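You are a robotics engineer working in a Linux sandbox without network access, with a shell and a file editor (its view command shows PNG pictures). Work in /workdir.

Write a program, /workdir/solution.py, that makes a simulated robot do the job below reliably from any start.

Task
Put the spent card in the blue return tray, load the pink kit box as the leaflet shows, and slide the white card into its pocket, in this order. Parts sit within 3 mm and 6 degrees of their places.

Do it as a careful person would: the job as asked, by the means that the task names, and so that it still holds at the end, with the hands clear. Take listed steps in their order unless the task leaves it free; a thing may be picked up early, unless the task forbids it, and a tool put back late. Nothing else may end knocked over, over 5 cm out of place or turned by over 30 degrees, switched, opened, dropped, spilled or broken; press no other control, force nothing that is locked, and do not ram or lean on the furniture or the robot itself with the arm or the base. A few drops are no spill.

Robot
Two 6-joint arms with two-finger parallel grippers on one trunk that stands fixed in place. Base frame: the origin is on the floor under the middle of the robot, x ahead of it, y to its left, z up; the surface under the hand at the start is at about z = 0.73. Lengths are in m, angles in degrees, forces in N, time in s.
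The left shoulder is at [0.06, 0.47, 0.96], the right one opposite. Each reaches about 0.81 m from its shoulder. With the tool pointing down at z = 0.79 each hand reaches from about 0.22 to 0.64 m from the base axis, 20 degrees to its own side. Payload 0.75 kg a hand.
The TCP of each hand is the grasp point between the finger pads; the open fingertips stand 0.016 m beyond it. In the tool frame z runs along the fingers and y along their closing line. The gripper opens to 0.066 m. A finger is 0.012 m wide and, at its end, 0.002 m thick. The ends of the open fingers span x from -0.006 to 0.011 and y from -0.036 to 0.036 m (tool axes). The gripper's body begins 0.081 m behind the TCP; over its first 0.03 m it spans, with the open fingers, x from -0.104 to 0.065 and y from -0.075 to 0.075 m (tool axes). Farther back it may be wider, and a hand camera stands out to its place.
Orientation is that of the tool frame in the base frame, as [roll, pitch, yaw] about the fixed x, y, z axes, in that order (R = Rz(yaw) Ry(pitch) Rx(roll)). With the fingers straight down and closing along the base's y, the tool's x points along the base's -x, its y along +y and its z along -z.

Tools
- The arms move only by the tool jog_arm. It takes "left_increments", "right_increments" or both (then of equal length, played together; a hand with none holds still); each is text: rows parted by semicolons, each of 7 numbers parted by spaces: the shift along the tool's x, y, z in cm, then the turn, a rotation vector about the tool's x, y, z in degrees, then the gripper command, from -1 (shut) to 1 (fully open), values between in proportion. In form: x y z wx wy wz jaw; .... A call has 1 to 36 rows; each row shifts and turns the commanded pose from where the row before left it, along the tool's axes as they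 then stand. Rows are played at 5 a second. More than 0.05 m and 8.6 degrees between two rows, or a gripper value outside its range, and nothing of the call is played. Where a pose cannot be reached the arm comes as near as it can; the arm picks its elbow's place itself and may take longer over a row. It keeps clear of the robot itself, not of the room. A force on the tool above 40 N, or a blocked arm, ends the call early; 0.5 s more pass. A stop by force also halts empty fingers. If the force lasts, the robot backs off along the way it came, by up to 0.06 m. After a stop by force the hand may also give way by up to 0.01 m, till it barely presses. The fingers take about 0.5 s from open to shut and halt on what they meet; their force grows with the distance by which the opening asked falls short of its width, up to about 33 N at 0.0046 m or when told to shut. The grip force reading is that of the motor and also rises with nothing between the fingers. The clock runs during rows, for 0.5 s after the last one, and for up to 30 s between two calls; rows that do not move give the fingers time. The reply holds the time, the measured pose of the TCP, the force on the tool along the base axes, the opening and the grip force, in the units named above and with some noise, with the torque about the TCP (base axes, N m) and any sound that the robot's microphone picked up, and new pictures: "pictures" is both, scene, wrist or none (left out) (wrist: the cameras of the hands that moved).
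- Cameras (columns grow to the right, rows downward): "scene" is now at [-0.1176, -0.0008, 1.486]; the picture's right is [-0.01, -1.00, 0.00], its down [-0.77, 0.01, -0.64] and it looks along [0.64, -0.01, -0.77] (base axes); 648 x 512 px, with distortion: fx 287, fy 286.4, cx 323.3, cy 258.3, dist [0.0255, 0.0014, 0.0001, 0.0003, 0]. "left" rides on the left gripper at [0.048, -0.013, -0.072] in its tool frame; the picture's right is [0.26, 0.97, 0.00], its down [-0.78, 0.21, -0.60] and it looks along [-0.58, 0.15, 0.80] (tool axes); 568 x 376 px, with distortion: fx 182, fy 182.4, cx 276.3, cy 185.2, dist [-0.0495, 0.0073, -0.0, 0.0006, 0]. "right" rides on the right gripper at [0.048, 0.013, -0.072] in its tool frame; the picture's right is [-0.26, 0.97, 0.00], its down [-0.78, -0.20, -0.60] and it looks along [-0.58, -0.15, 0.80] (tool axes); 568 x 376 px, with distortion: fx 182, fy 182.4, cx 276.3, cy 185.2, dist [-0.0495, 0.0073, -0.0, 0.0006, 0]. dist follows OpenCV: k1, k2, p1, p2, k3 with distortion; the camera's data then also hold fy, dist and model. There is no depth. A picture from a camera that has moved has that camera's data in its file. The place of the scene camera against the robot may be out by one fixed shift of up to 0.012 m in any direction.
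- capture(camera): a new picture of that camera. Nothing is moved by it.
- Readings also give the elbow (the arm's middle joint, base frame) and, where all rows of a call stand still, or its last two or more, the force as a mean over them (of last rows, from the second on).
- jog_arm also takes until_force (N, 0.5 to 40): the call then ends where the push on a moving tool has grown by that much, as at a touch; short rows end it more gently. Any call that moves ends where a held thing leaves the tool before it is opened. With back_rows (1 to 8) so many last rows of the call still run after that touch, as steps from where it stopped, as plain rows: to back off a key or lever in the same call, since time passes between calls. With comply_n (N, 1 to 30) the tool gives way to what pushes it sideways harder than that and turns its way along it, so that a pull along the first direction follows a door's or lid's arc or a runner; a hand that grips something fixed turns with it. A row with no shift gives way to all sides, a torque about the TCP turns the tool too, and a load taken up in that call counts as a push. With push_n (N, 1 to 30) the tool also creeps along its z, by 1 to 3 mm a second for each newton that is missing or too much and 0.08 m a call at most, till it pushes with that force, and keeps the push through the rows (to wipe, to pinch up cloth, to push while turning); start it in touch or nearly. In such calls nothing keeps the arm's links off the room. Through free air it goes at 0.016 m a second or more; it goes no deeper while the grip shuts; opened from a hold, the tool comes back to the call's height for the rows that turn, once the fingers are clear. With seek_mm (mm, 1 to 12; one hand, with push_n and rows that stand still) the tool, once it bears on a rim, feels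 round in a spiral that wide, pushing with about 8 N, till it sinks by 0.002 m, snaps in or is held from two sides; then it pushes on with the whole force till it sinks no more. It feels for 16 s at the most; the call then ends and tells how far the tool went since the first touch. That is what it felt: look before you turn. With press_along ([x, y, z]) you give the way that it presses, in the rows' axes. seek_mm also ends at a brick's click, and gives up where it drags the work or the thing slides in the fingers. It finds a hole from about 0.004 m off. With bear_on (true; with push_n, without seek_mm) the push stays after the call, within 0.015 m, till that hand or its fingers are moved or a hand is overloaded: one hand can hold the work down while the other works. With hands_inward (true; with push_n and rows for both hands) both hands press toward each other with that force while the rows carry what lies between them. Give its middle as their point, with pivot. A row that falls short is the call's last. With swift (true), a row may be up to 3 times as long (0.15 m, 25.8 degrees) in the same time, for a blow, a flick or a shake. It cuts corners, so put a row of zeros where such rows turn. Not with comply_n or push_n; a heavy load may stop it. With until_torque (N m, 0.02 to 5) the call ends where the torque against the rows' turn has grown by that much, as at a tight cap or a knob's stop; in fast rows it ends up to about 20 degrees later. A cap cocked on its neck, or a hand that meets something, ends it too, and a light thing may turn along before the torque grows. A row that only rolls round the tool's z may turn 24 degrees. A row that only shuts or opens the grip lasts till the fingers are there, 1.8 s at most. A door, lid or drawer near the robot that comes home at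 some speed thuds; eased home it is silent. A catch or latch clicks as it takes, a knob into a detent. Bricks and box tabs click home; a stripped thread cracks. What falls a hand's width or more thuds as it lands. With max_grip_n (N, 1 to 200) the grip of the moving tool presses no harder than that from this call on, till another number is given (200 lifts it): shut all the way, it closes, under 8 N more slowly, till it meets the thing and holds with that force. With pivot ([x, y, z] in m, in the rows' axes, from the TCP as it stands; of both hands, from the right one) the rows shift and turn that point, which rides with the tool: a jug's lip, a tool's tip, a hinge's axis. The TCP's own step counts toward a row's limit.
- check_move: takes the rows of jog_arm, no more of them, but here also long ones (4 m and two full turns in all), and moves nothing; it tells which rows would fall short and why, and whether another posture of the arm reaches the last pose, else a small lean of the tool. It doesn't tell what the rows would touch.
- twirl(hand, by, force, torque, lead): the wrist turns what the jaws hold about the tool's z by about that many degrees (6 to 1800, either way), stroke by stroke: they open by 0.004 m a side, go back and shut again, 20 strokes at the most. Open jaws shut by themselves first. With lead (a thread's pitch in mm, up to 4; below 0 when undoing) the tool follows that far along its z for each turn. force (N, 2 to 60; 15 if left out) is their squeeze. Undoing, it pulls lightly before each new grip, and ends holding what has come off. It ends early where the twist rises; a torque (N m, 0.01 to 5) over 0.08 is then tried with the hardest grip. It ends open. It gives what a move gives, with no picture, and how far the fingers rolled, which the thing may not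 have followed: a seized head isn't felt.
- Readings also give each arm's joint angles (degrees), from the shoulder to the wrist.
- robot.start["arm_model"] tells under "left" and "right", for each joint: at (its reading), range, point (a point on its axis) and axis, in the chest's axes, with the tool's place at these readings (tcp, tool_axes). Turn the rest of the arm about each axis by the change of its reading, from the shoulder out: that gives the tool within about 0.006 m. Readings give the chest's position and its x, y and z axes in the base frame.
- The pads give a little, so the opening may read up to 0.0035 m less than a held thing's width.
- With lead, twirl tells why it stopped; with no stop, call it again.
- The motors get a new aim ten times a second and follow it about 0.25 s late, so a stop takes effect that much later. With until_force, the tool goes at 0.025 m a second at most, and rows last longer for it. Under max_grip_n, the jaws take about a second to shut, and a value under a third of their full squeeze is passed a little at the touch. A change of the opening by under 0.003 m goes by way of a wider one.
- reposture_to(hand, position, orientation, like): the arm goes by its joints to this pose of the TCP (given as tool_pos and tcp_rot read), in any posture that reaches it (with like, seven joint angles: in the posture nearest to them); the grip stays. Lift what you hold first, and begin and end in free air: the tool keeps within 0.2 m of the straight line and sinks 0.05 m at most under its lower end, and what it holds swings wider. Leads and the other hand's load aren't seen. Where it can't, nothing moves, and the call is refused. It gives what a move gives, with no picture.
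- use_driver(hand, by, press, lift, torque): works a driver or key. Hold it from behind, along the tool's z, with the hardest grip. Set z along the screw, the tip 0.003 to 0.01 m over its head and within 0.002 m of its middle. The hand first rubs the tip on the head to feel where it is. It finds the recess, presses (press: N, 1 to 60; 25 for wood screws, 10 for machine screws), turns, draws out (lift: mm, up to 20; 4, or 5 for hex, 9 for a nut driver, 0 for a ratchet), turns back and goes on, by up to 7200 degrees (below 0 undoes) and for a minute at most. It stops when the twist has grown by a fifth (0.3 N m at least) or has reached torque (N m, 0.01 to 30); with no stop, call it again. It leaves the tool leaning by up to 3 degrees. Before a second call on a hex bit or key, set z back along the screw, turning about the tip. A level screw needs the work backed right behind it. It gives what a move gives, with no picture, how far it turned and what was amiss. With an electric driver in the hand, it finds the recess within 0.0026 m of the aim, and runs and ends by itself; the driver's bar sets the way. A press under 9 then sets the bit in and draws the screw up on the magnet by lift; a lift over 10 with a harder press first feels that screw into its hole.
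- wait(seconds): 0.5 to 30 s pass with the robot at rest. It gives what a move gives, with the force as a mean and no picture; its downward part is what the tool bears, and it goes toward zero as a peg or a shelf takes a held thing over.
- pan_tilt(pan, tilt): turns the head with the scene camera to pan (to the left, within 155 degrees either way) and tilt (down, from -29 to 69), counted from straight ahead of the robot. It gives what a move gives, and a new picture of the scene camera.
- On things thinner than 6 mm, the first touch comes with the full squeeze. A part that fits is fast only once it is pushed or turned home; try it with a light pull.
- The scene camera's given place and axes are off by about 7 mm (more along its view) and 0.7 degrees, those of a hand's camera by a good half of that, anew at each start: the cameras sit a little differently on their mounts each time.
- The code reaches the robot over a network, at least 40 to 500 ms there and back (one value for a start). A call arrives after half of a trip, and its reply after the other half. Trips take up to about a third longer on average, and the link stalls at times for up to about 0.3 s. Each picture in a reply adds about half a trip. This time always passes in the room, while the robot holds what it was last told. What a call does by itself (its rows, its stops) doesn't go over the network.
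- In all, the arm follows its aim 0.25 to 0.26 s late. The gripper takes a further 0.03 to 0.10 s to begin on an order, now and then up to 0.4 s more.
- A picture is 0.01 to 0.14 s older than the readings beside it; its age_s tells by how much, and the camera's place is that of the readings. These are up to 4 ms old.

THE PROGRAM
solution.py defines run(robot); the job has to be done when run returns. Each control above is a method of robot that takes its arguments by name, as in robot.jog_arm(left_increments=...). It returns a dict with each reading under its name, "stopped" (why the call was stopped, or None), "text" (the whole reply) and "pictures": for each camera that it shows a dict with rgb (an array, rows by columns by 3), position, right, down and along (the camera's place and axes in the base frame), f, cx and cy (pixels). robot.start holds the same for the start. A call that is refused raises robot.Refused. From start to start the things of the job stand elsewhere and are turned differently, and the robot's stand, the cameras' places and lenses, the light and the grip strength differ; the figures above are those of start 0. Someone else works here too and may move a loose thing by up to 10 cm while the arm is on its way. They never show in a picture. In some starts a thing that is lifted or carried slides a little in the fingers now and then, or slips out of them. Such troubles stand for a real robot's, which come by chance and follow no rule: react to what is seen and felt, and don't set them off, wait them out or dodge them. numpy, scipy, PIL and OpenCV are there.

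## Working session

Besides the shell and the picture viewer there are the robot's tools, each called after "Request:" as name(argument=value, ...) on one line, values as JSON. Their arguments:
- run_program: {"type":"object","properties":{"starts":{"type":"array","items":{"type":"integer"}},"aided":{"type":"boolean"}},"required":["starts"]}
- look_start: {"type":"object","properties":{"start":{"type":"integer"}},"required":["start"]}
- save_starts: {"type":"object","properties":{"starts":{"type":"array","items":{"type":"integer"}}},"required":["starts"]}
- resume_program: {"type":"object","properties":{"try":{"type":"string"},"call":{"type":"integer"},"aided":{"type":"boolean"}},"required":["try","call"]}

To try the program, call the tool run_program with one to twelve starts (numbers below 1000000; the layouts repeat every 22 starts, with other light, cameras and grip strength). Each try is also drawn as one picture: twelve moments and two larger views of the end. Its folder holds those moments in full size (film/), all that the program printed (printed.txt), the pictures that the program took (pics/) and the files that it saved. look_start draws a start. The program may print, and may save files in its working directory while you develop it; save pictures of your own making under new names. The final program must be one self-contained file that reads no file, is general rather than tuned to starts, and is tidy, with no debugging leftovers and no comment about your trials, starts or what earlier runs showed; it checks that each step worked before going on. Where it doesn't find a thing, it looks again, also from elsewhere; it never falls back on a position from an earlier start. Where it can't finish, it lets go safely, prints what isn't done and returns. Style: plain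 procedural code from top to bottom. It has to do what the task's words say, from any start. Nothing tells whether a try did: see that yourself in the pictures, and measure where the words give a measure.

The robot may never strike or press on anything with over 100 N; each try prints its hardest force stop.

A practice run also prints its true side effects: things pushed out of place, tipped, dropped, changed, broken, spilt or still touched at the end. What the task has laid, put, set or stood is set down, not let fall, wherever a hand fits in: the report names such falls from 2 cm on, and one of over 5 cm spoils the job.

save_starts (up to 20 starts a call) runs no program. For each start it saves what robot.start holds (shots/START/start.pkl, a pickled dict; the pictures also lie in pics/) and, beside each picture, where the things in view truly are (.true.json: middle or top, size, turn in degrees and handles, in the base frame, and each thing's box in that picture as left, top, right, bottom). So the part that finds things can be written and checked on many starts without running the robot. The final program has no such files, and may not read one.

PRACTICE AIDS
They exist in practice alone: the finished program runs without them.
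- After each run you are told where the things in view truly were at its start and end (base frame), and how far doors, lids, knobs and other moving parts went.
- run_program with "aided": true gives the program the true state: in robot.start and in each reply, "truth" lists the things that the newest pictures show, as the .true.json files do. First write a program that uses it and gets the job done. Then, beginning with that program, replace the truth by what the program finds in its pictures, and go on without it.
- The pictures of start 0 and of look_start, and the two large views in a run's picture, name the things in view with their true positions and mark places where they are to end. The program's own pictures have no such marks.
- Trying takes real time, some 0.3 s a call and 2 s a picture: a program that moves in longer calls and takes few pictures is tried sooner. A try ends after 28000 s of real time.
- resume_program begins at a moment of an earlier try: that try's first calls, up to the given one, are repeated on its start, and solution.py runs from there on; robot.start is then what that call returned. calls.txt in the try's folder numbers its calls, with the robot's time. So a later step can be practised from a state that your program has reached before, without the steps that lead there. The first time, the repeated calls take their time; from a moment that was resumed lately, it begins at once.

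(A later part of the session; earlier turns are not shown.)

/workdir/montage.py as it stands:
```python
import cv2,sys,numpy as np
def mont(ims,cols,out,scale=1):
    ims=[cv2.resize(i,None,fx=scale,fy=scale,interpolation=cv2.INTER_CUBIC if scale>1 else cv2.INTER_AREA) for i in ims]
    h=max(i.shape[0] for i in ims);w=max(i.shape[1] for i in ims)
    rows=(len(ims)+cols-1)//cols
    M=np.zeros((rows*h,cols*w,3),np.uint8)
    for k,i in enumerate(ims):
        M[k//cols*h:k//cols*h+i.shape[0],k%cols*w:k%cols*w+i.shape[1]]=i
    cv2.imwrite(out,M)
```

View /workdir/tmp/a.png

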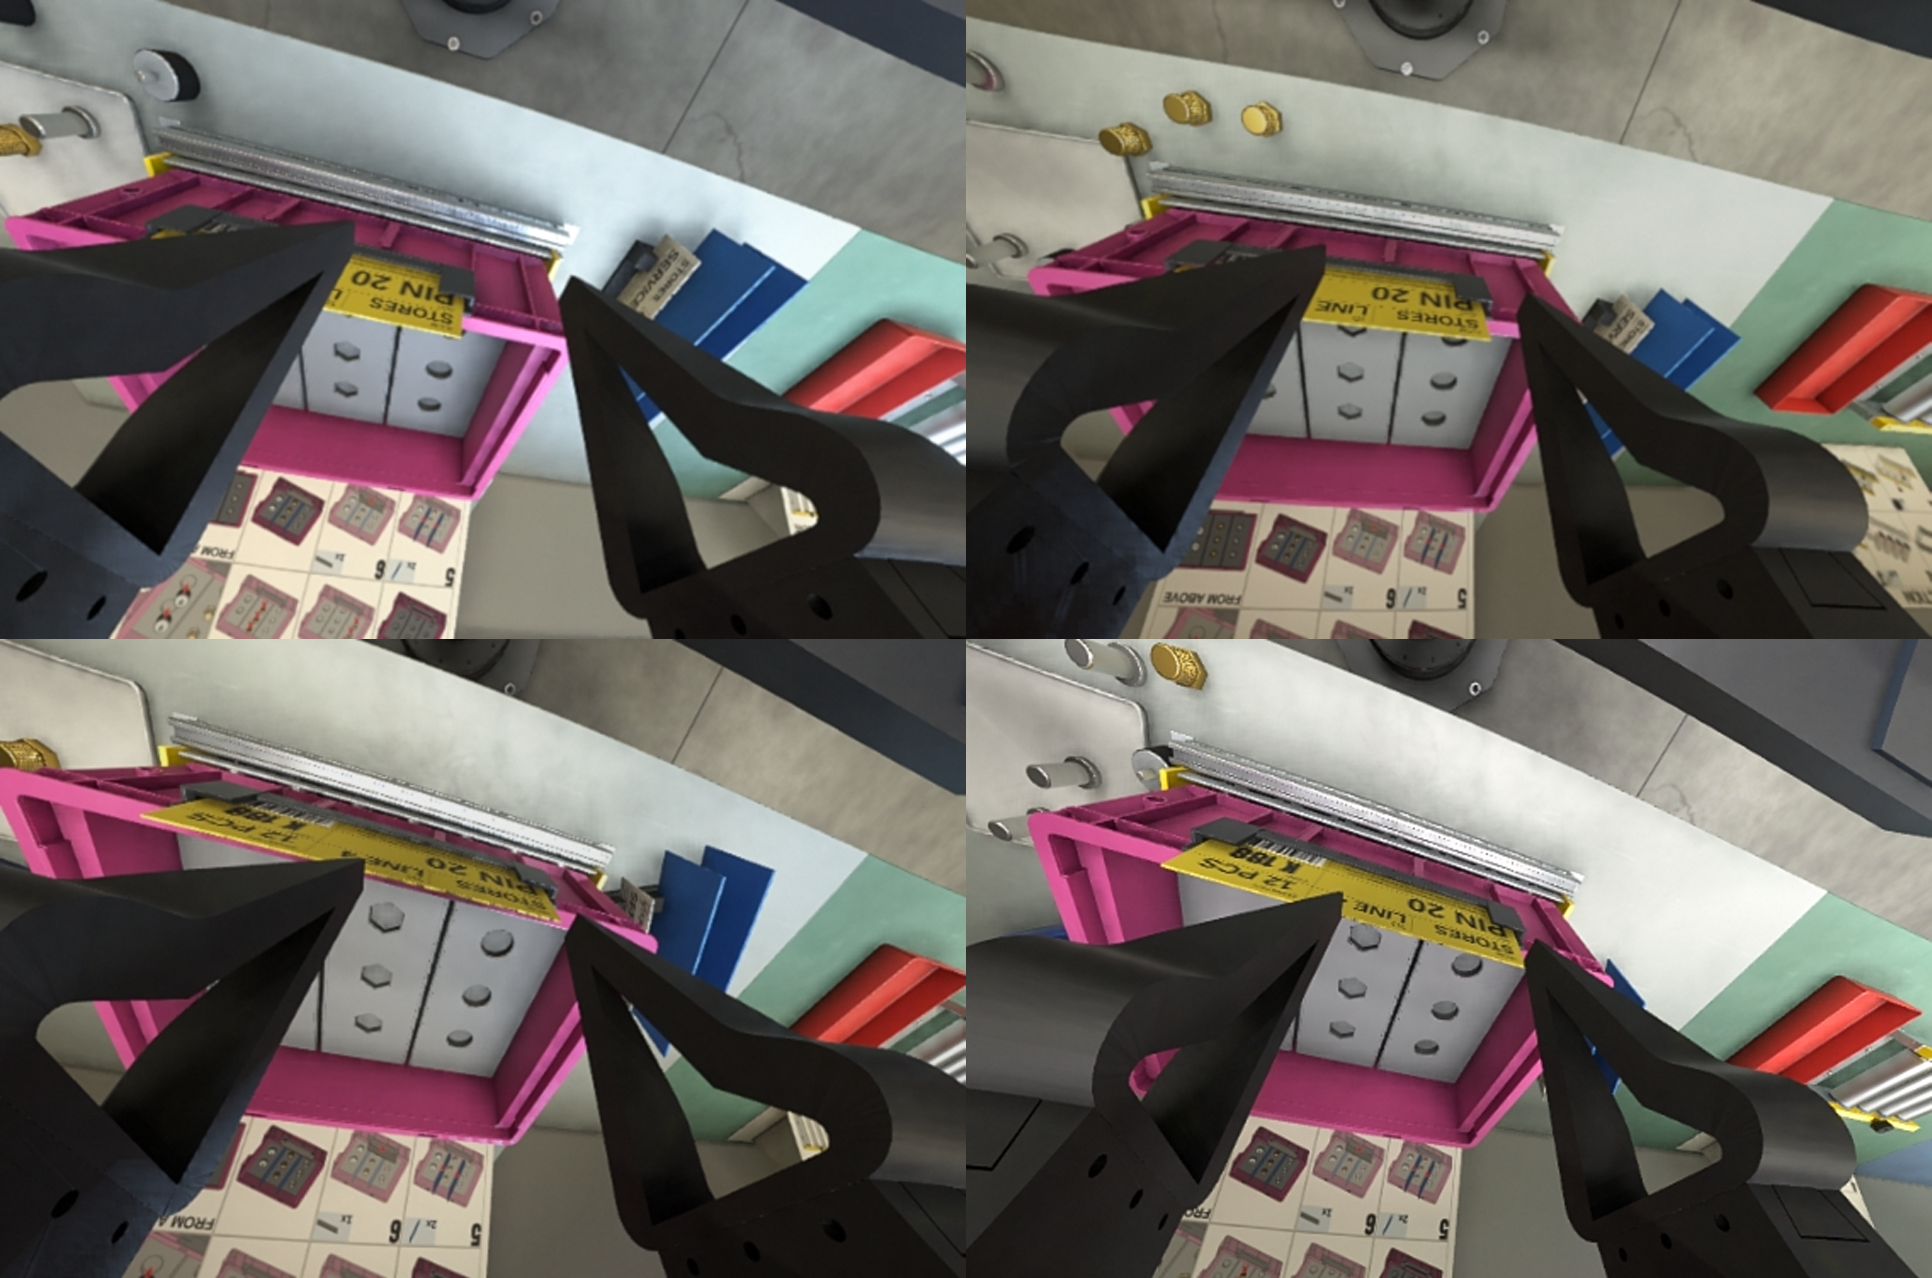

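View /workdir/tmp/b.png

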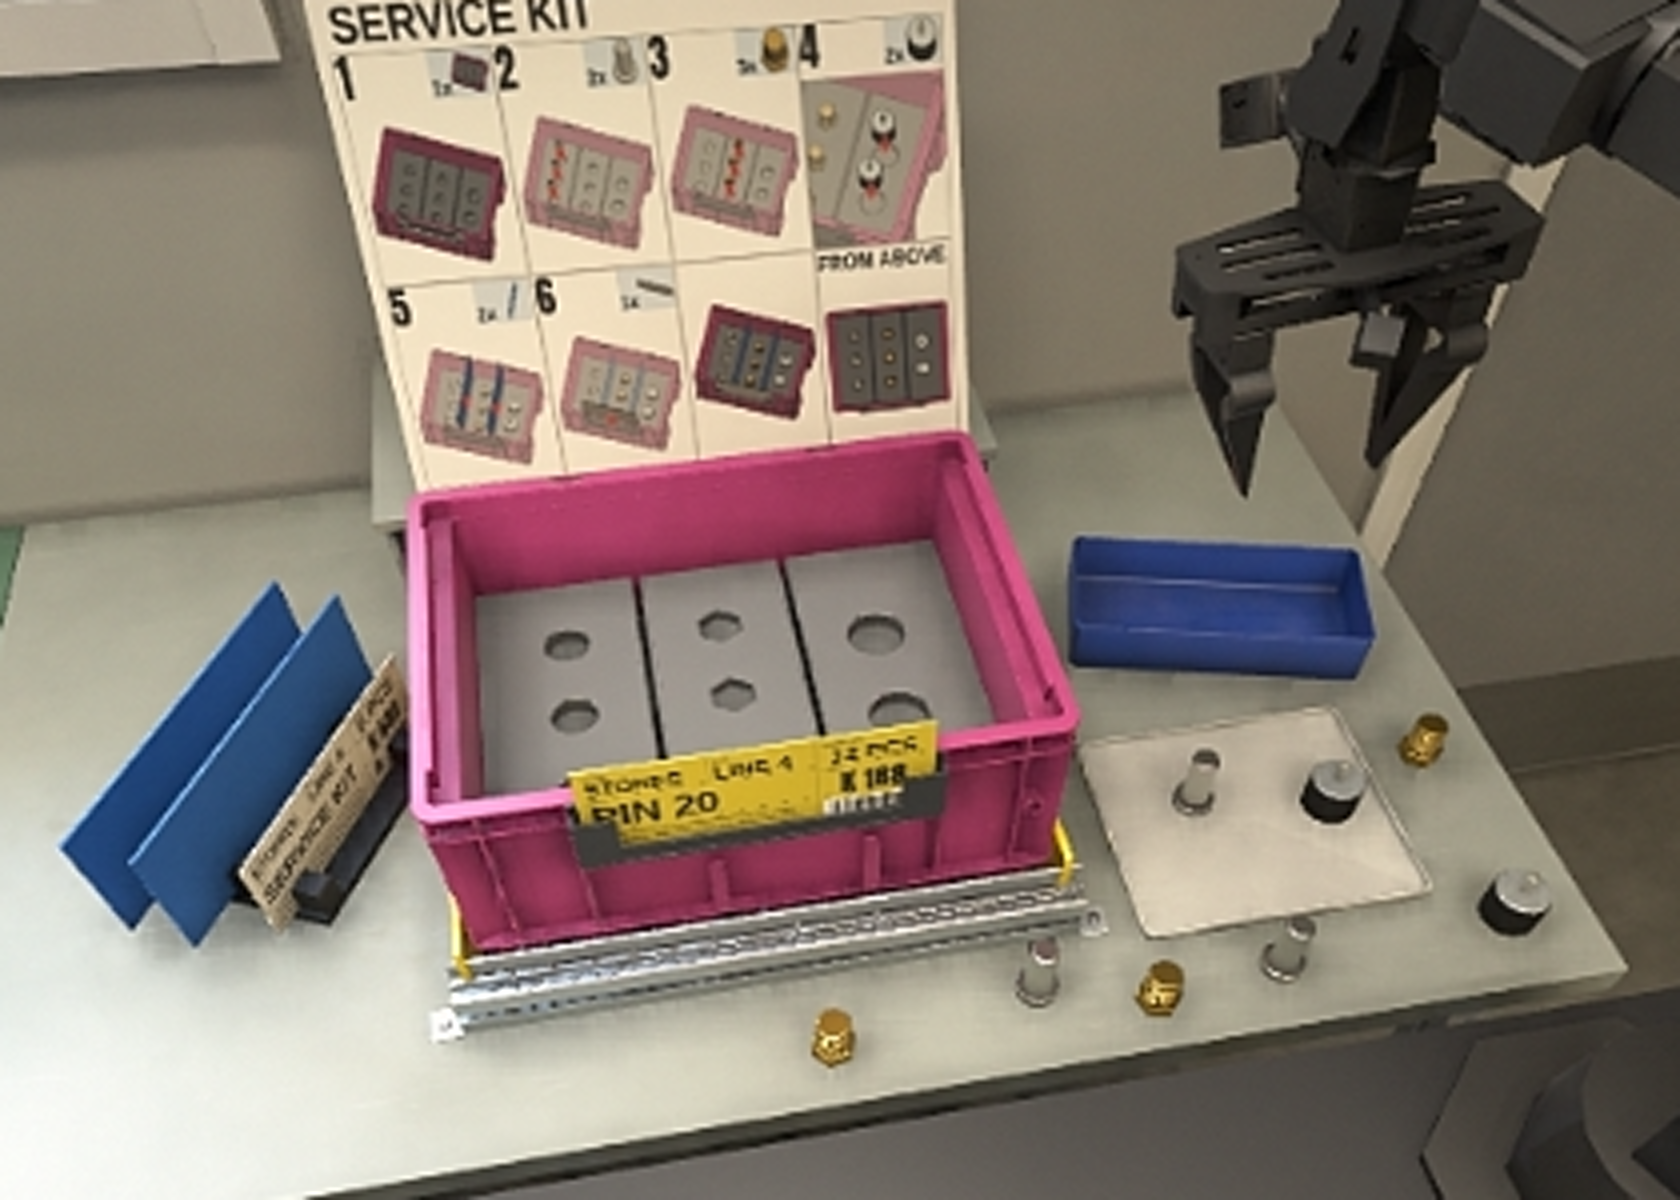

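```bash
cd /workdir; mkdir -p dev; cat > dev/kin.py <<'E'
import numpy as np, cv2, pickle, time
from scipy.spatial.transform import Rotation as Rot
D=np.pi/180
def rv(v): return Rot.from_rotvec(np.asarray(v,float)).as_matrix()
def logR(R): return Rot.from_matrix(R).as_rotvec()
def Rx(a): return rv([a*D,0,0])
def Ry(a): return rv([0,a*D,0])
def Rz(a): return rv([0,0,a*D])
R0=np.diag([-1.,1,-1])
def ori(head,tilt,roll=0): return Rz(head)@Ry(-tilt)@R0@Rz(roll)
def T(p,R=np.eye(3)):
    M=np.eye(4);M[:3,:3]=R;M[:3,3]=p;return M
def read_pose(r,h): return T(r[h+'_tool_pos'],Rot.from_euler('xyz',r[h+'_tcp_rot'],degrees=True).as_matrix())
def cam_pose(p):
    R=np.column_stack([p['right'],p['down'],p['along']]);u,_,v=np.linalg.svd(R);return T(p['position'],u@v)
SH={'left':np.array([.06,.47,.96]),'right':np.array([.06,-.47,.96])}
def wrist_dist(h,P): return np.linalg.norm(P[:3,3]-0.1997*P[:3,2]-SH[h])
def head_to(h,p): return np.degrees(np.arctan2(p[1]-SH[h][1],p[0]-SH[h][0]))
def rows_for(A,B,jaw,step=.04,turn=8.):
    n=int(max(1,np.ceil(np.linalg.norm(B[:3,3]-A[:3,3])/step),np.ceil(np.linalg.norm(logR(A[:3,:3].T@B[:3,:3]))/D/turn)))
    w=logR(A[:3,:3].T@B[:3,:3])/n; d=(B[:3,3]-A[:3,3])/n; R=A[:3,:3]; out=[]
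    for i in range(n):
        out.append([*(R.T@d*100),*(w/D),jaw]); R=R@rv(w)
    return out
def txt(rows): return '; '.join(' '.join(f'{v:.4f}' for v in r) for r in rows)
def perr(A,B): return np.round((B[:3,3]-A[:3,3])*1000,1),np.round(logR(B[:3,:3]@A[:3,:3].T)/D,2)
LOG=[];CMD={};JAW={'left':1,'right':1};LAST={}
def log(tag,r):
    LOG.append(dict(r,tag=tag,cmd={k:v.copy() for k,v in CMD.items()})); LAST.update(r); return r
def dump(): pickle.dump(LOG,open('log.pkl','wb'))
def init(robot):
    for h in SH: CMD[h]=read_pose(robot.start,h)
    log('start',robot.start)
def go(robot,h,P,jaw=None,pic=None,tag='',step=.04,still=0,**kw):
    if jaw is not None: JAW[h]=jaw
    rows=rows_for(CMD[h],P,JAW[h],step)+[[0,0,0,0,0,0,JAW[h]]]*still
    while rows:
        a,rows=rows[:36],rows[36:]
        k=dict(kw); k[h+'_increments']=txt(a)
        if pic and not rows:k['pictures']=pic
        r=robot.jog_arm(**k)
    CMD[h]=P.copy(); log(tag,r)
    print(len(LOG)-1,tag,h,'t',r['t'],'err',*perr(P,read_pose(r,h)),'F',r[h+'_contact_force'],'w',r[h+'_grip_width'],r['stopped'] or '', 'wd %.3f'%wrist_dist(h,P))
    return r
E
cat > dev/e1.py <<'E'
def run(robot):
    init(robot)
    try:
        r=go(robot,'right',T([.36,-.5,1.05],ori(0,0)),pic='scene',tag='away',still=2)
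        print(r['text']); print(r.keys())
        for i in range(2): go(robot,'right',CMD['right'],still=2,tag='still')
        for p,hd,tl,ro in [([.40,-.2,1.02],30,0,0),([.43,-.12,1.0],40,0,0),([.42,-.12,1.0],40,0,-40),([.38,-.05,1.0],50,0,50),([.47,-.13,.96],40,0,0),([.5,-.1,.95],40,15,0),([.55,-.08,.93],38,30,0),([.33,-.1,1.0],0,0,0),([.33,-.1,1.0],90,0,0),([.36,-.08,.98],90,0,0)]:
            go(robot,'right',T(p,ori(hd,tl,ro)),pic='wrist',tag='view',still=2)
        go(robot,'right',T([.4,-.1,1.05],ori(0,0)),pic='wrist',tag='view',still=2)
        go(robot,'right',T([.6,-.1,1.02],ori(20,45)),pic='wrist',tag='leaflet',still=2)
        go(robot,'right',T([.66,-.08,1.05],ori(20,60)),pic='wrist',tag='leaflet',still=2)
        go(robot,'right',T([.4,-.1,1.05],ori(0,0)),jaw=-1,pic='wrist',tag='shut',still=4)
        go(robot,'left',T([.4,.2,1.1],ori(-90,45)),pic='both',tag='see right',still=2)
        go(robot,'left',T([.42,.25,.95],ori(-20,0)),pic='wrist',tag='stand',still=2)
        go(robot,'left',T([.5,.27,.9],ori(-27,0)),pic='wrist',tag='stand',still=2)
        go(robot,'left',T([.38,.3,.85],ori(-27,0)),pic='wrist',tag='stand',still=2)
        go(robot,'right',T([.35,-.35,.95],ori(0,0)),jaw=1,pic='wrist',tag='parts',still=2)
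        go(robot,'right',T([.38,-.38,.83],ori(0,0)),pic='wrist',tag='parts',still=2)
        go(robot,'right',T([.55,-.45,.88],ori(0,0)),pic='wrist',tag='tray',still=2)
        print(robot.check_move(right_increments='-30 0 0 0 0 0 1'))
    finally: dump()
E
cat dev/kin.py dev/e1.py > solution.py
```

```text
(no output)
```

Request:
run_program(starts=[6], aided=true)

```text
start 6: the program ran to its end; ended at 59 s after 25 calls; force stops 0; side effects: none; picture: runs/004_start6/film.png
truly, at the start (base frame, m): spent card middle [0.368, -0.05, 0.907], turned -90.0 degrees; blue return tray top [0.623, -0.458, 0.733], turned -105.0 degrees; divider middle [0.584, 0.328, 0.786], turned -117.0 degrees; divider middle [0.561, 0.283, 0.786], turned -117.0 degrees; flanged pin middle [0.442, -0.381, 0.759], turned 11.0 degrees; flanged pin middle [0.293, -0.395, 0.755], turned 101.0 degrees; flanged pin middle [0.306, -0.223, 0.755], turned -144.0 degrees; hex stopper middle [0.282, -0.301, 0.747], turned 166.0 degrees; hex stopper middle [0.458, -0.57, 0.747], turned 86.0 degrees; hex stopper middle [0.287, -0.077, 0.747], turned 70.0 degrees; bump stop middle [0.421, -0.48, 0.757], turned -102.0 degrees; bump stop middle [0.304, -0.568, 0.753], turned -83.0 degrees; order card middle [0.538, 0.238, 0.775], turned -27.0 degrees; scrap tray middle [0.465, 0.775, 0.752], turned -90.0 degrees; picking tray middle [0.42, -0.415, 0.735], turned -90.0 degrees; kit box middle [0.514, -0.05, 0.844], turned -90.0 degrees
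truly, at the end (base frame, m): spent card middle [0.368, -0.05, 0.907], turned -90.0 degrees; blue return tray top [0.623, -0.458, 0.733], turned -105.0 degrees; divider middle [0.584, 0.328, 0.786], turned -117.0 degrees; divider middle [0.561, 0.283, 0.786], turned -117.0 degrees; flanged pin middle [0.442, -0.381, 0.759], turned 11.0 degrees; flanged pin middle [0.293, -0.395, 0.755], turned 101.0 degrees; flanged pin middle [0.306, -0.223, 0.755], turned -144.0 degrees; hex stopper middle [0.282, -0.301, 0.747], turned 166.0 degrees; hex stopper middle [0.458, -0.57, 0.747], turned 86.0 degrees; hex stopper middle [0.287, -0.077, 0.747], turned 70.0 degrees; bump stop middle [0.421, -0.48, 0.757], turned -102.0 degrees; bump stop middle [0.304, -0.568, 0.753], turned -83.0 degrees; order card middle [0.538, 0.238, 0.775], turned -27.0 degrees; return tray middle [0.623, -0.458, 0.752], turned -105.0 degrees; picking tray middle [0.42, -0.415, 0.735], turned -90.0 degrees; slotted stand middle [0.561, 0.283, 0.745], turned -117.0 degrees
retched; short by 0.198 m and 0.0 degrees; no clear posture reaches the last pose from here)', 'right hand would fall short': 'row 1 (row 1: the arm is stretched; short by 0.198 m and 0.0 degrees; no clear posture reaches the last pose from here)', 'truth': [{'name': 'spent card', 'centre': [0.368, -0.05, 0.907], 'size': [0.21, 0.001, 0.074], 'yaw': -90.0, 'tilt': 2, 'foot_top_z': [0.87, 0.944]}, {'name': 'blue return tray', 'top': [0.623, -0.458, 0.733], 'size': [0.223, 0.098], 'yaw': -105.0}, {'name': 'divider', 'centre': [0.584, 0.328, 0.786], 'size': [0.003, 0.262, 0.096], 'yaw': -117.0, 'tilt': 0, 'foot_top_z': [0.738, 0.834]}, {'name': 'divider', 'centre': [0.561, 0.283, 0.786], 'size': [0.003, 0.262, 0.096], 'yaw': -117.0,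 'tilt': 0, 'foot_top_z': [0.738, 0.834]}, {'name': 'flanged pin', 'centre': [0.442, -0.381, 0.759], 'size': [0.03, 0.03, 0.05], 'yaw': 11.0, 'tilt': 0, 'foot_top_z': [0.734, 0.784]}, {'name': 'flanged pin', 'centre': [0.293, -0.395, 0.755], 'size': [0.03, 0.03, 0.05], 'yaw': 101.0, 'tilt': 0, 'foot_top_z': [0.73, 0.78]}, {'name': 'flanged pin', 'centre': [0.306, -0.223, 0.755], 'size': [0.03, 0.03, 0.05], 'yaw': -144.0, 'tilt': 0, 'foot_top_z': [0.73, 0.78]}, {'name': 'hex stopper', 'centre': [0.282, -0.301, 0.747], 'size': [0.031, 0.027, 0.034], 'yaw': 166.0, 'tilt': 0, 'foot_top_z': [0.73, 0.764]}, {'name': 'hex stopper', 'centre': [0.458, -0.57, 0.747], 'size': [0.031, 0.027, 0.034], 'yaw': 86.0, 'tilt': 0, 'foot_top_z': [0.73, 0.764]}, {'name': 'hex stopper', 'centre': [0.287, -0.077, 0.747], 'size': [0.031, 0.027, 0.034], 'yaw': 70.0, 'tilt': 0, 'foot_top_z': [0.73, 0.764]}, {'name': 'bump stop', 'centre': [0.421, -0.48, 0.757], 'size': [0.04, 0.04, 0.046], 'yaw': -102.0, 'tilt': 0, 'foot_top_z': [0.734, 0.78]}, {'name': 'bump stop', 'centre': [0.304, -0.568, 0.753], 'size': [0.04, 0.04, 0.046], 'yaw': -83.0, 'tilt': 0, 'foot_top_z': [0.73, 0.776]}, {'name': 'order card', 'centre': [0.538, 0.238, 0.775], 'size': [0.21, 0.001, 0.074], 'yaw': -27.0, 'tilt': 1, 'foot_top_z': [0.738, 0.812]}, {'name': 'return tray', 'centre': [0.623, -0.458, 0.752], 'size': [0.235, 0.11, 0.045], 'yaw': -105.0, 'tilt': 0, 'foot_top_z': [0.73, 0.775]}, {'name': 'picking tray', 'centre': [0.42, -0.415, 0.735], 'size': [0.215, 0.185, 0.01], 'yaw': -90.0, 'tilt': 0, 'foot_top_z': [0.73, 0.74]}, {'name': 'slotted stand', 'centre': [0.561, 0.283, 0.745], 'size': [0.15, 0.17, 0.03], 'yaw': -117.0, 'tilt': 0, 'foot_top_z': [0.73, 0.76]}], 'pictures': {}}
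```

```bash
cd /workdir; ls runs/004_start6 runs/004_start6/pics | head -30; cut -c1-250 runs/004_start6/printed.txt | grep -v "^left_\|^chest"; head -c 600 runs/004_start6/calls.txt
```

```text
runs/004_start6:
calls.txt
film
film.png
log.pkl
pics
printed.txt
solution.py

runs/004_start6/pics:
000_left.json
000_left.png
000_right.json
000_right.png
000_scene.json
000_scene.png
001_scene.json
001_scene.png
004_right.json
004_right.png
006_right.json
006_right.png
007_right.json
007_right.png
008_right.json
008_right.png
010_right.json
010_right.png
011_right.json
011_right.png
1 away right t 2.1 err [ 3.3 -0.3 -4.5] [0.5 0.9 0.2] F [5.6, -0.2, 2.7] w 0.0661  wd 0.418
t: 2.1
right_tool_pos: [0.3633, -0.5003, 1.0455]
right_tcp_rot: [179.5, -0.9, -179.8]
right_contact_force: [5.6, -0.2, 2.7]
right_mean force: [7.04, -0.4, 2.78]
right_moment: [-0.01, 0.2, -0.03]
right_grip_width: 0.0661
right_finger_force: 0.0
right_joint angles: [-6.0, -9.5, 0.0, 103.5, 0.4, 87.1, -6.2]
right_elbow: [0.0686, -0.4703, 1.2669]
right joints allow a turn about the tool's z of: [180.0, -160.0]
head pan, tilt: [-10.6, 57.0]
dict_keys(['stopped', 'text', 't', 'left_tool_pos', 'left_tcp_rot', 'left_contact_force', 'left_mean force', 'left_moment', 'left_grip_width', 'left_finger_force', 'left_joint angles', 'left_elbow', 'right_tool_pos', 'right_tcp_rot', 'right_contact_f
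2 still right t 3.5 err [ 3.1 -0.6 -4.6] [0.5 0.9 0.2] F [5.4, -0.6, 1.7] w 0.0661  wd 0.418
3 still right t 4.9 err [ 3.  -0.6 -4.7] [0.5 0.9 0.1] F [5.3, -0.5, 1.4] w 0.0661  wd 0.418
4 view right t 7.6 err [-0.6 -2.9  0.6] [ 0.1  -0.17 -0.1 ] F [-6.2, -5.7, -3.4] w 0.0661  wd 0.506
5 view right t 9.5 err [ 0.2 -3.5 -3.1] [-0.14  0.01 -0.6 ] F [-9.3, -8.2, -4.7] w 0.0661  wd 0.563
6 view right t 11.9 err [ 2.5  0.2 -9.3] [-1.01  0.59 -0.2 ] F [6.2, 5.7, 2.2] w 0.0661  wd 0.556
7 view right t 15.2 err [ 0.1 -1.7  0.2] [-0.4 -0.4  0.3] F [-9.0, -12.6, -4.4] w 0.0661  wd 0.580
8 view right t 17.4 err [-0.8  0.4  5.7] [ 0.18 -0.37 -0.  ] F [-4.3, -3.7, -0.9] w 0.0661  wd 0.569
9 view right t 19.1 err [  0.6  -3.9 -18.6] [-1.7   1.57  0.03] F [9.7, 9.0, 0.8] w 0.0661  wd 0.554
10 view right t 20.7 err [ 0.2 -0.8  3.9] [-0.27 -0.08  0.25] F [-0.9, -0.8, 1.0] w 0.0661  wd 0.545
11 view right t 23.4 err [  2.9   3.4 -10.5] [-1.6   0.29  0.4 ] F [6.3, 8.1, 0.0] w 0.0661  wd 0.517
12 view right t 27.0 err [  0.1   0.8 -11.3] [-1.5   0.6  -0.11] F [-0.4, -1.3, -3.0] w 0.0661  wd 0.517
13 view right t 28.7 err [-2.8  0.6 -0.1] [-0.4 -0.2  0. ] F [-7.4, -8.4, -2.5] w 0.0661  wd 0.539
14 view right t 32.3 err [-1.5 -0.7 -0.5] [-0.4 -0.1  0.2] F [-6.2, -6.5, -3.4] w 0.0661  wd 0.580
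15 leaflet right t 35.0 err [0.7 0.6 5.3] [0.2  0.07 0.01] F [0.2, -0.5, 2.2] w 0.0661  wd 0.557
16 leaflet right t 36.6 err [-0.5 -1.3 -3.2] [-0.34  0.94  0.  ] F [-11.6, -8.7, -1.7] w 0.0661  wd 0.580
17 shut right t 39.9 err [  4.6   1.8 -14.3] [-1.3   0.7   0.21] F [8.7, 9.9, 3.1] w 0.0  wd 0.580
18 see right left t 43.7 err [-3.5  2.  -0.6] [ 1.2  -0.07  0.07] F [-6.5, 3.0, -2.5] w 0.0662  wd 0.460
19 stand left t 47.3 err [-0.2  2.7 -1.3] [ 0.47 -0.17 -0.2 ] F [-5.0, 2.8, -1.7] w 0.0662  wd 0.463
20 stand left t 49.1 err [-4.1  0.4  1.4] [0.72 0.31 0.1 ] F [-7.6, 3.1, -0.6] w 0.0662  wd 0.503
21 stand left t 51.2 err [-2.2  4.3 -7.7] [1.21 1.07 0.19] F [6.5, -2.0, -1.7] w 0.0662  wd 0.373
22 parts right t 53.9 err [ 0.3 -0.3 -6.4] [-0.4  0.9 -0.2] F [7.1, 2.8, -0.1] w 0.0653  wd 0.367
23 parts right t 55.9 err [3.9 1.3 6.4] [ 0.3 -0.6 -0.1] F [1.5, -0.6, 2.8] w 0.0653  wd 0.340
24 tray right t 58.2 err [-1.7  1.8  1.1] [ 0.3  0.1 -0.2] F [-10.0, 0.0, -1.2] w 0.0653  wd 0.505
{'stopped': None, 'text': 'right hand would fall short: row 1 (row 1: the arm is stretched; short by 0.198 m and 0.0 degrees; no clear posture reaches the last pose from here)', 'right hand would fall short': 'row 1 (row 1: the arm is stretched; shor
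1 2.1 s jog_arm
2 3.5 s jog_arm
3 4.9 s jog_arm
4 7.6 s jog_arm
5 9.5 s jog_arm
6 11.9 s jog_arm
7 15.2 s jog_arm
8 17.4 s jog_arm
9 19.1 s jog_arm
10 20.7 s jog_arm
11 23.4 s jog_arm
12 27.0 s jog_arm
13 28.7 s jog_arm
14 32.3 s jog_arm
15 35.0 s jog_arm
16 36.6 s jog_arm
17 39.9 s jog_arm
18 43.7 s jog_arm
19 47.3 s jog_arm
20 49.1 s jog_arm
21 51.2 s jog_arm
22 53.9 s jog_arm
23 55.9 s jog_arm
24 58.2 s jog_arm
25 58.5 s check_move
```

```bash
cd /workdir; cat > dev/show.py <<'E'
import sys,pickle,cv2,glob,numpy as np
sys.path.insert(0,'/workdir')
from montage import mont
def load(run):
    d=glob.glob(f'/workdir/runs/{int(run):03d}_*')[0]
    return pickle.load(open(d+'/log.pkl','rb'))
if __name__=='__main__':
    L=load(sys.argv[1]); cols=int(sys.argv[2]); sc=float(sys.argv[3]); ims=[]
    for a in sys.argv[4:]:
        c={'l':'left','r':'right','s':'scene'}[a[-1]]; i=int(a[:-1])
        im=L[i]['pictures'][c]['rgb'][:,:,::-1].copy()
        cv2.putText(im,a,(3,15),0,0.5,(0,0,255),1); ims.append(im)
    mont(ims,cols,'/workdir/tmp/a.png',sc)
E
python3 dev/show.py 4 3 1.15 4r 5r 6r 7r 8r 9r 10r 11r 12r; cp tmp/a.png tmp/b.png; python3 dev/show.py 4 3 1.15 15r 17r 18l 19l 20l 21l 22r 23r 24r
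```

```text
(no output)
```

View /workdir/tmp/b.png

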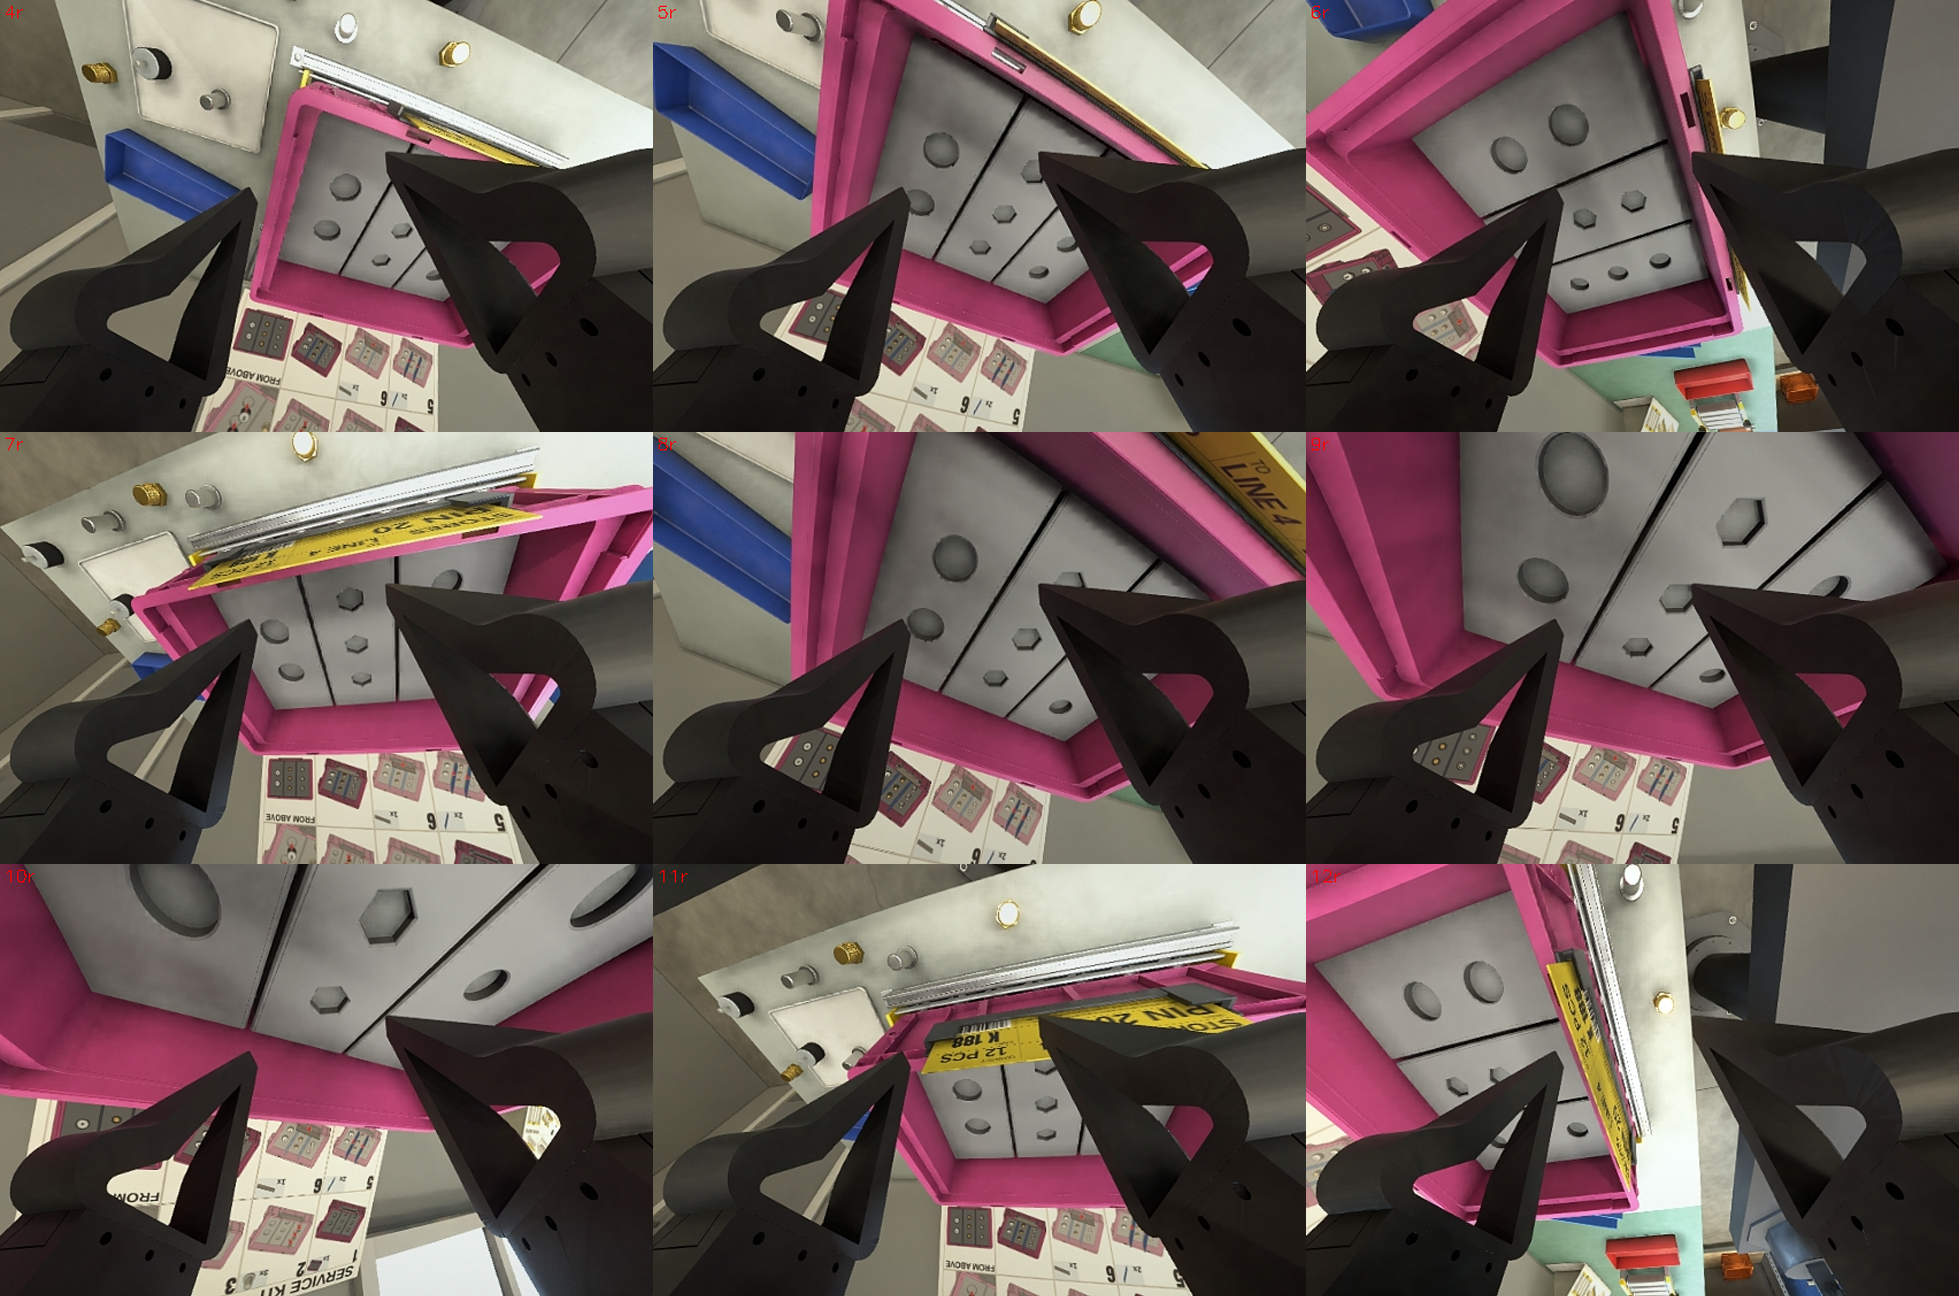

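View /workdir/tmp/a.png

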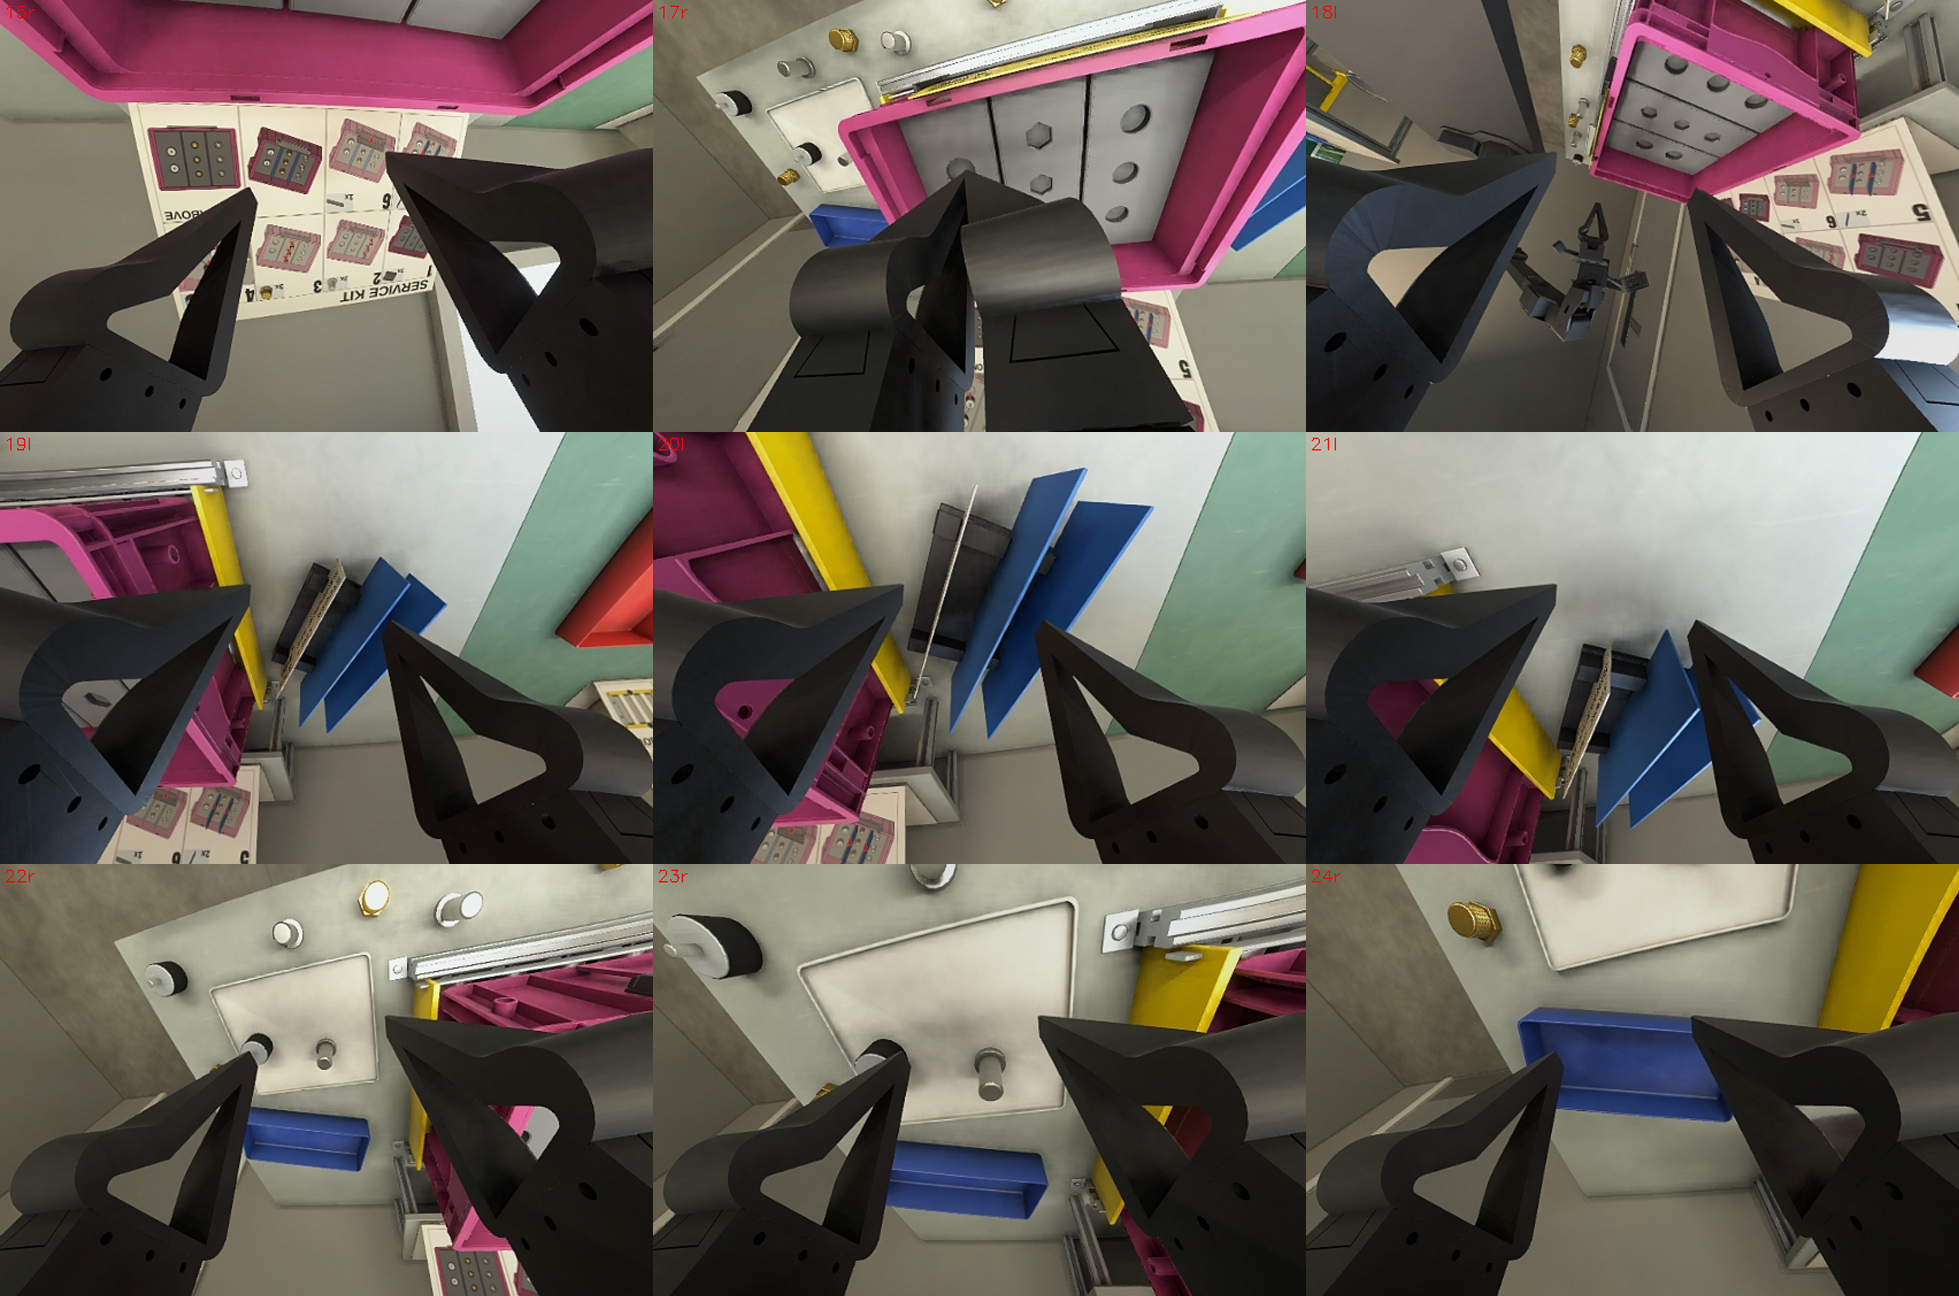

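```bash
cd /workdir; cat > dev/vis.py <<'E'
import sys; sys.path.insert(0,'/workdir/dev'); sys.path.insert(0,'/workdir')
from kin import *
from show import load
from montage import mont
def Kof(p): return np.array([[p['f'],0,p['cx']],[0,p['fy'],p['cy']],[0,0,1.]])
def proj(p,C,X):
    Y=(np.atleast_2d(X)-C[:3,3])@C[:3,:3]; z=np.maximum(Y[:,2],1e-3); x=Y[:,0]/z;y=Y[:,1]/z
    k1,k2,p1,p2,k3=p['dist']; r=np.minimum(x*x+y*y,9); s=1+r*(k1+r*(k2+r*k3))
    return np.column_stack([p['cx']+p['f']*(x*s+2*p1*x*y+p2*(r+2*x*x)),p['cy']+p['fy']*(y*s+p1*(r+2*y*y)+2*p2*x*y)])
def rays(p,C,uv):
    n=cv2.undistortPointsIter(np.asarray(uv,float).reshape(-1,1,2),Kof(p),np.array(p['dist']),None,None,(3,30,1e-9)).reshape(-1,2)
    d=np.column_stack([n,np.ones(len(n))])@C[:3,:3].T
    return d/np.linalg.norm(d,axis=1)[:,None]
def onz(p,C,uv,z):
    d=rays(p,C,uv); return C[:3,3]+d*((z-C[2,3])/d[:,2])[:,None]
def rect(p,C,c,z,hx,hy,res):
    xs=np.arange(hx,-hx,-res);ys=np.arange(hy,-hy,-res);X,Y=np.meshgrid(xs,ys,indexing='ij')
    uv=proj(p,C,np.column_stack([X.ravel()+c[0],Y.ravel()+c[1],np.full(X.size,z)])).astype(np.float32).reshape(*X.shape,2)
    return cv2.remap(p['rgb'][:,:,::-1].copy(),uv[...,0],uv[...,1],cv2.INTER_CUBIC)
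def grid(im,sc,x0=0,y0=0,st=20):
    im=cv2.resize(im,None,fx=sc,fy=sc,interpolation=cv2.INTER_CUBIC)
    for u in range(-(-x0//st)*st,x0+int(im.shape[1]/sc),st):
        a=int((u-x0+.5)*sc);cv2.line(im,(a,0),(a,8),(0,255,255),1);cv2.putText(im,str(u),(a-10,20),0,.4,(0,255,255),1)
    for v in range(-(-y0//st)*st,y0+int(im.shape[0]/sc),st):
        a=int((v-y0+.5)*sc);cv2.line(im,(0,a),(8,a),(0,255,255),1);cv2.putText(im,str(v),(10,a+4),0,.4,(0,255,255),1)
    return im
E
cat > tmp/t.py <<'E'
import sys; sys.path.insert(0,'/workdir/dev')
from vis import *
L=load(4);ims=[]
for i in (4,5,6,7,8,9):
    p=L[i]['pictures']['right'];im=rect(p,cam_pose(p),(.52,-.05),.81,.16,.21,.0007)
    for x in np.arange(-.15,.151,.05): cv2.line(im,(0,int((.16-x)/.0007)),(999,int((.16-x)/.0007)),(0,255,0),1)
    for y in np.arange(-.2,.21,.05): cv2.line(im,(int((.21-y)/.0007),0),(int((.21-y)/.0007),999),(0,255,0),1)
    ims.append(im)
mont(ims,3,'tmp/a.png',1)
E
python3 tmp/t.py
```

```text
(no output)
```

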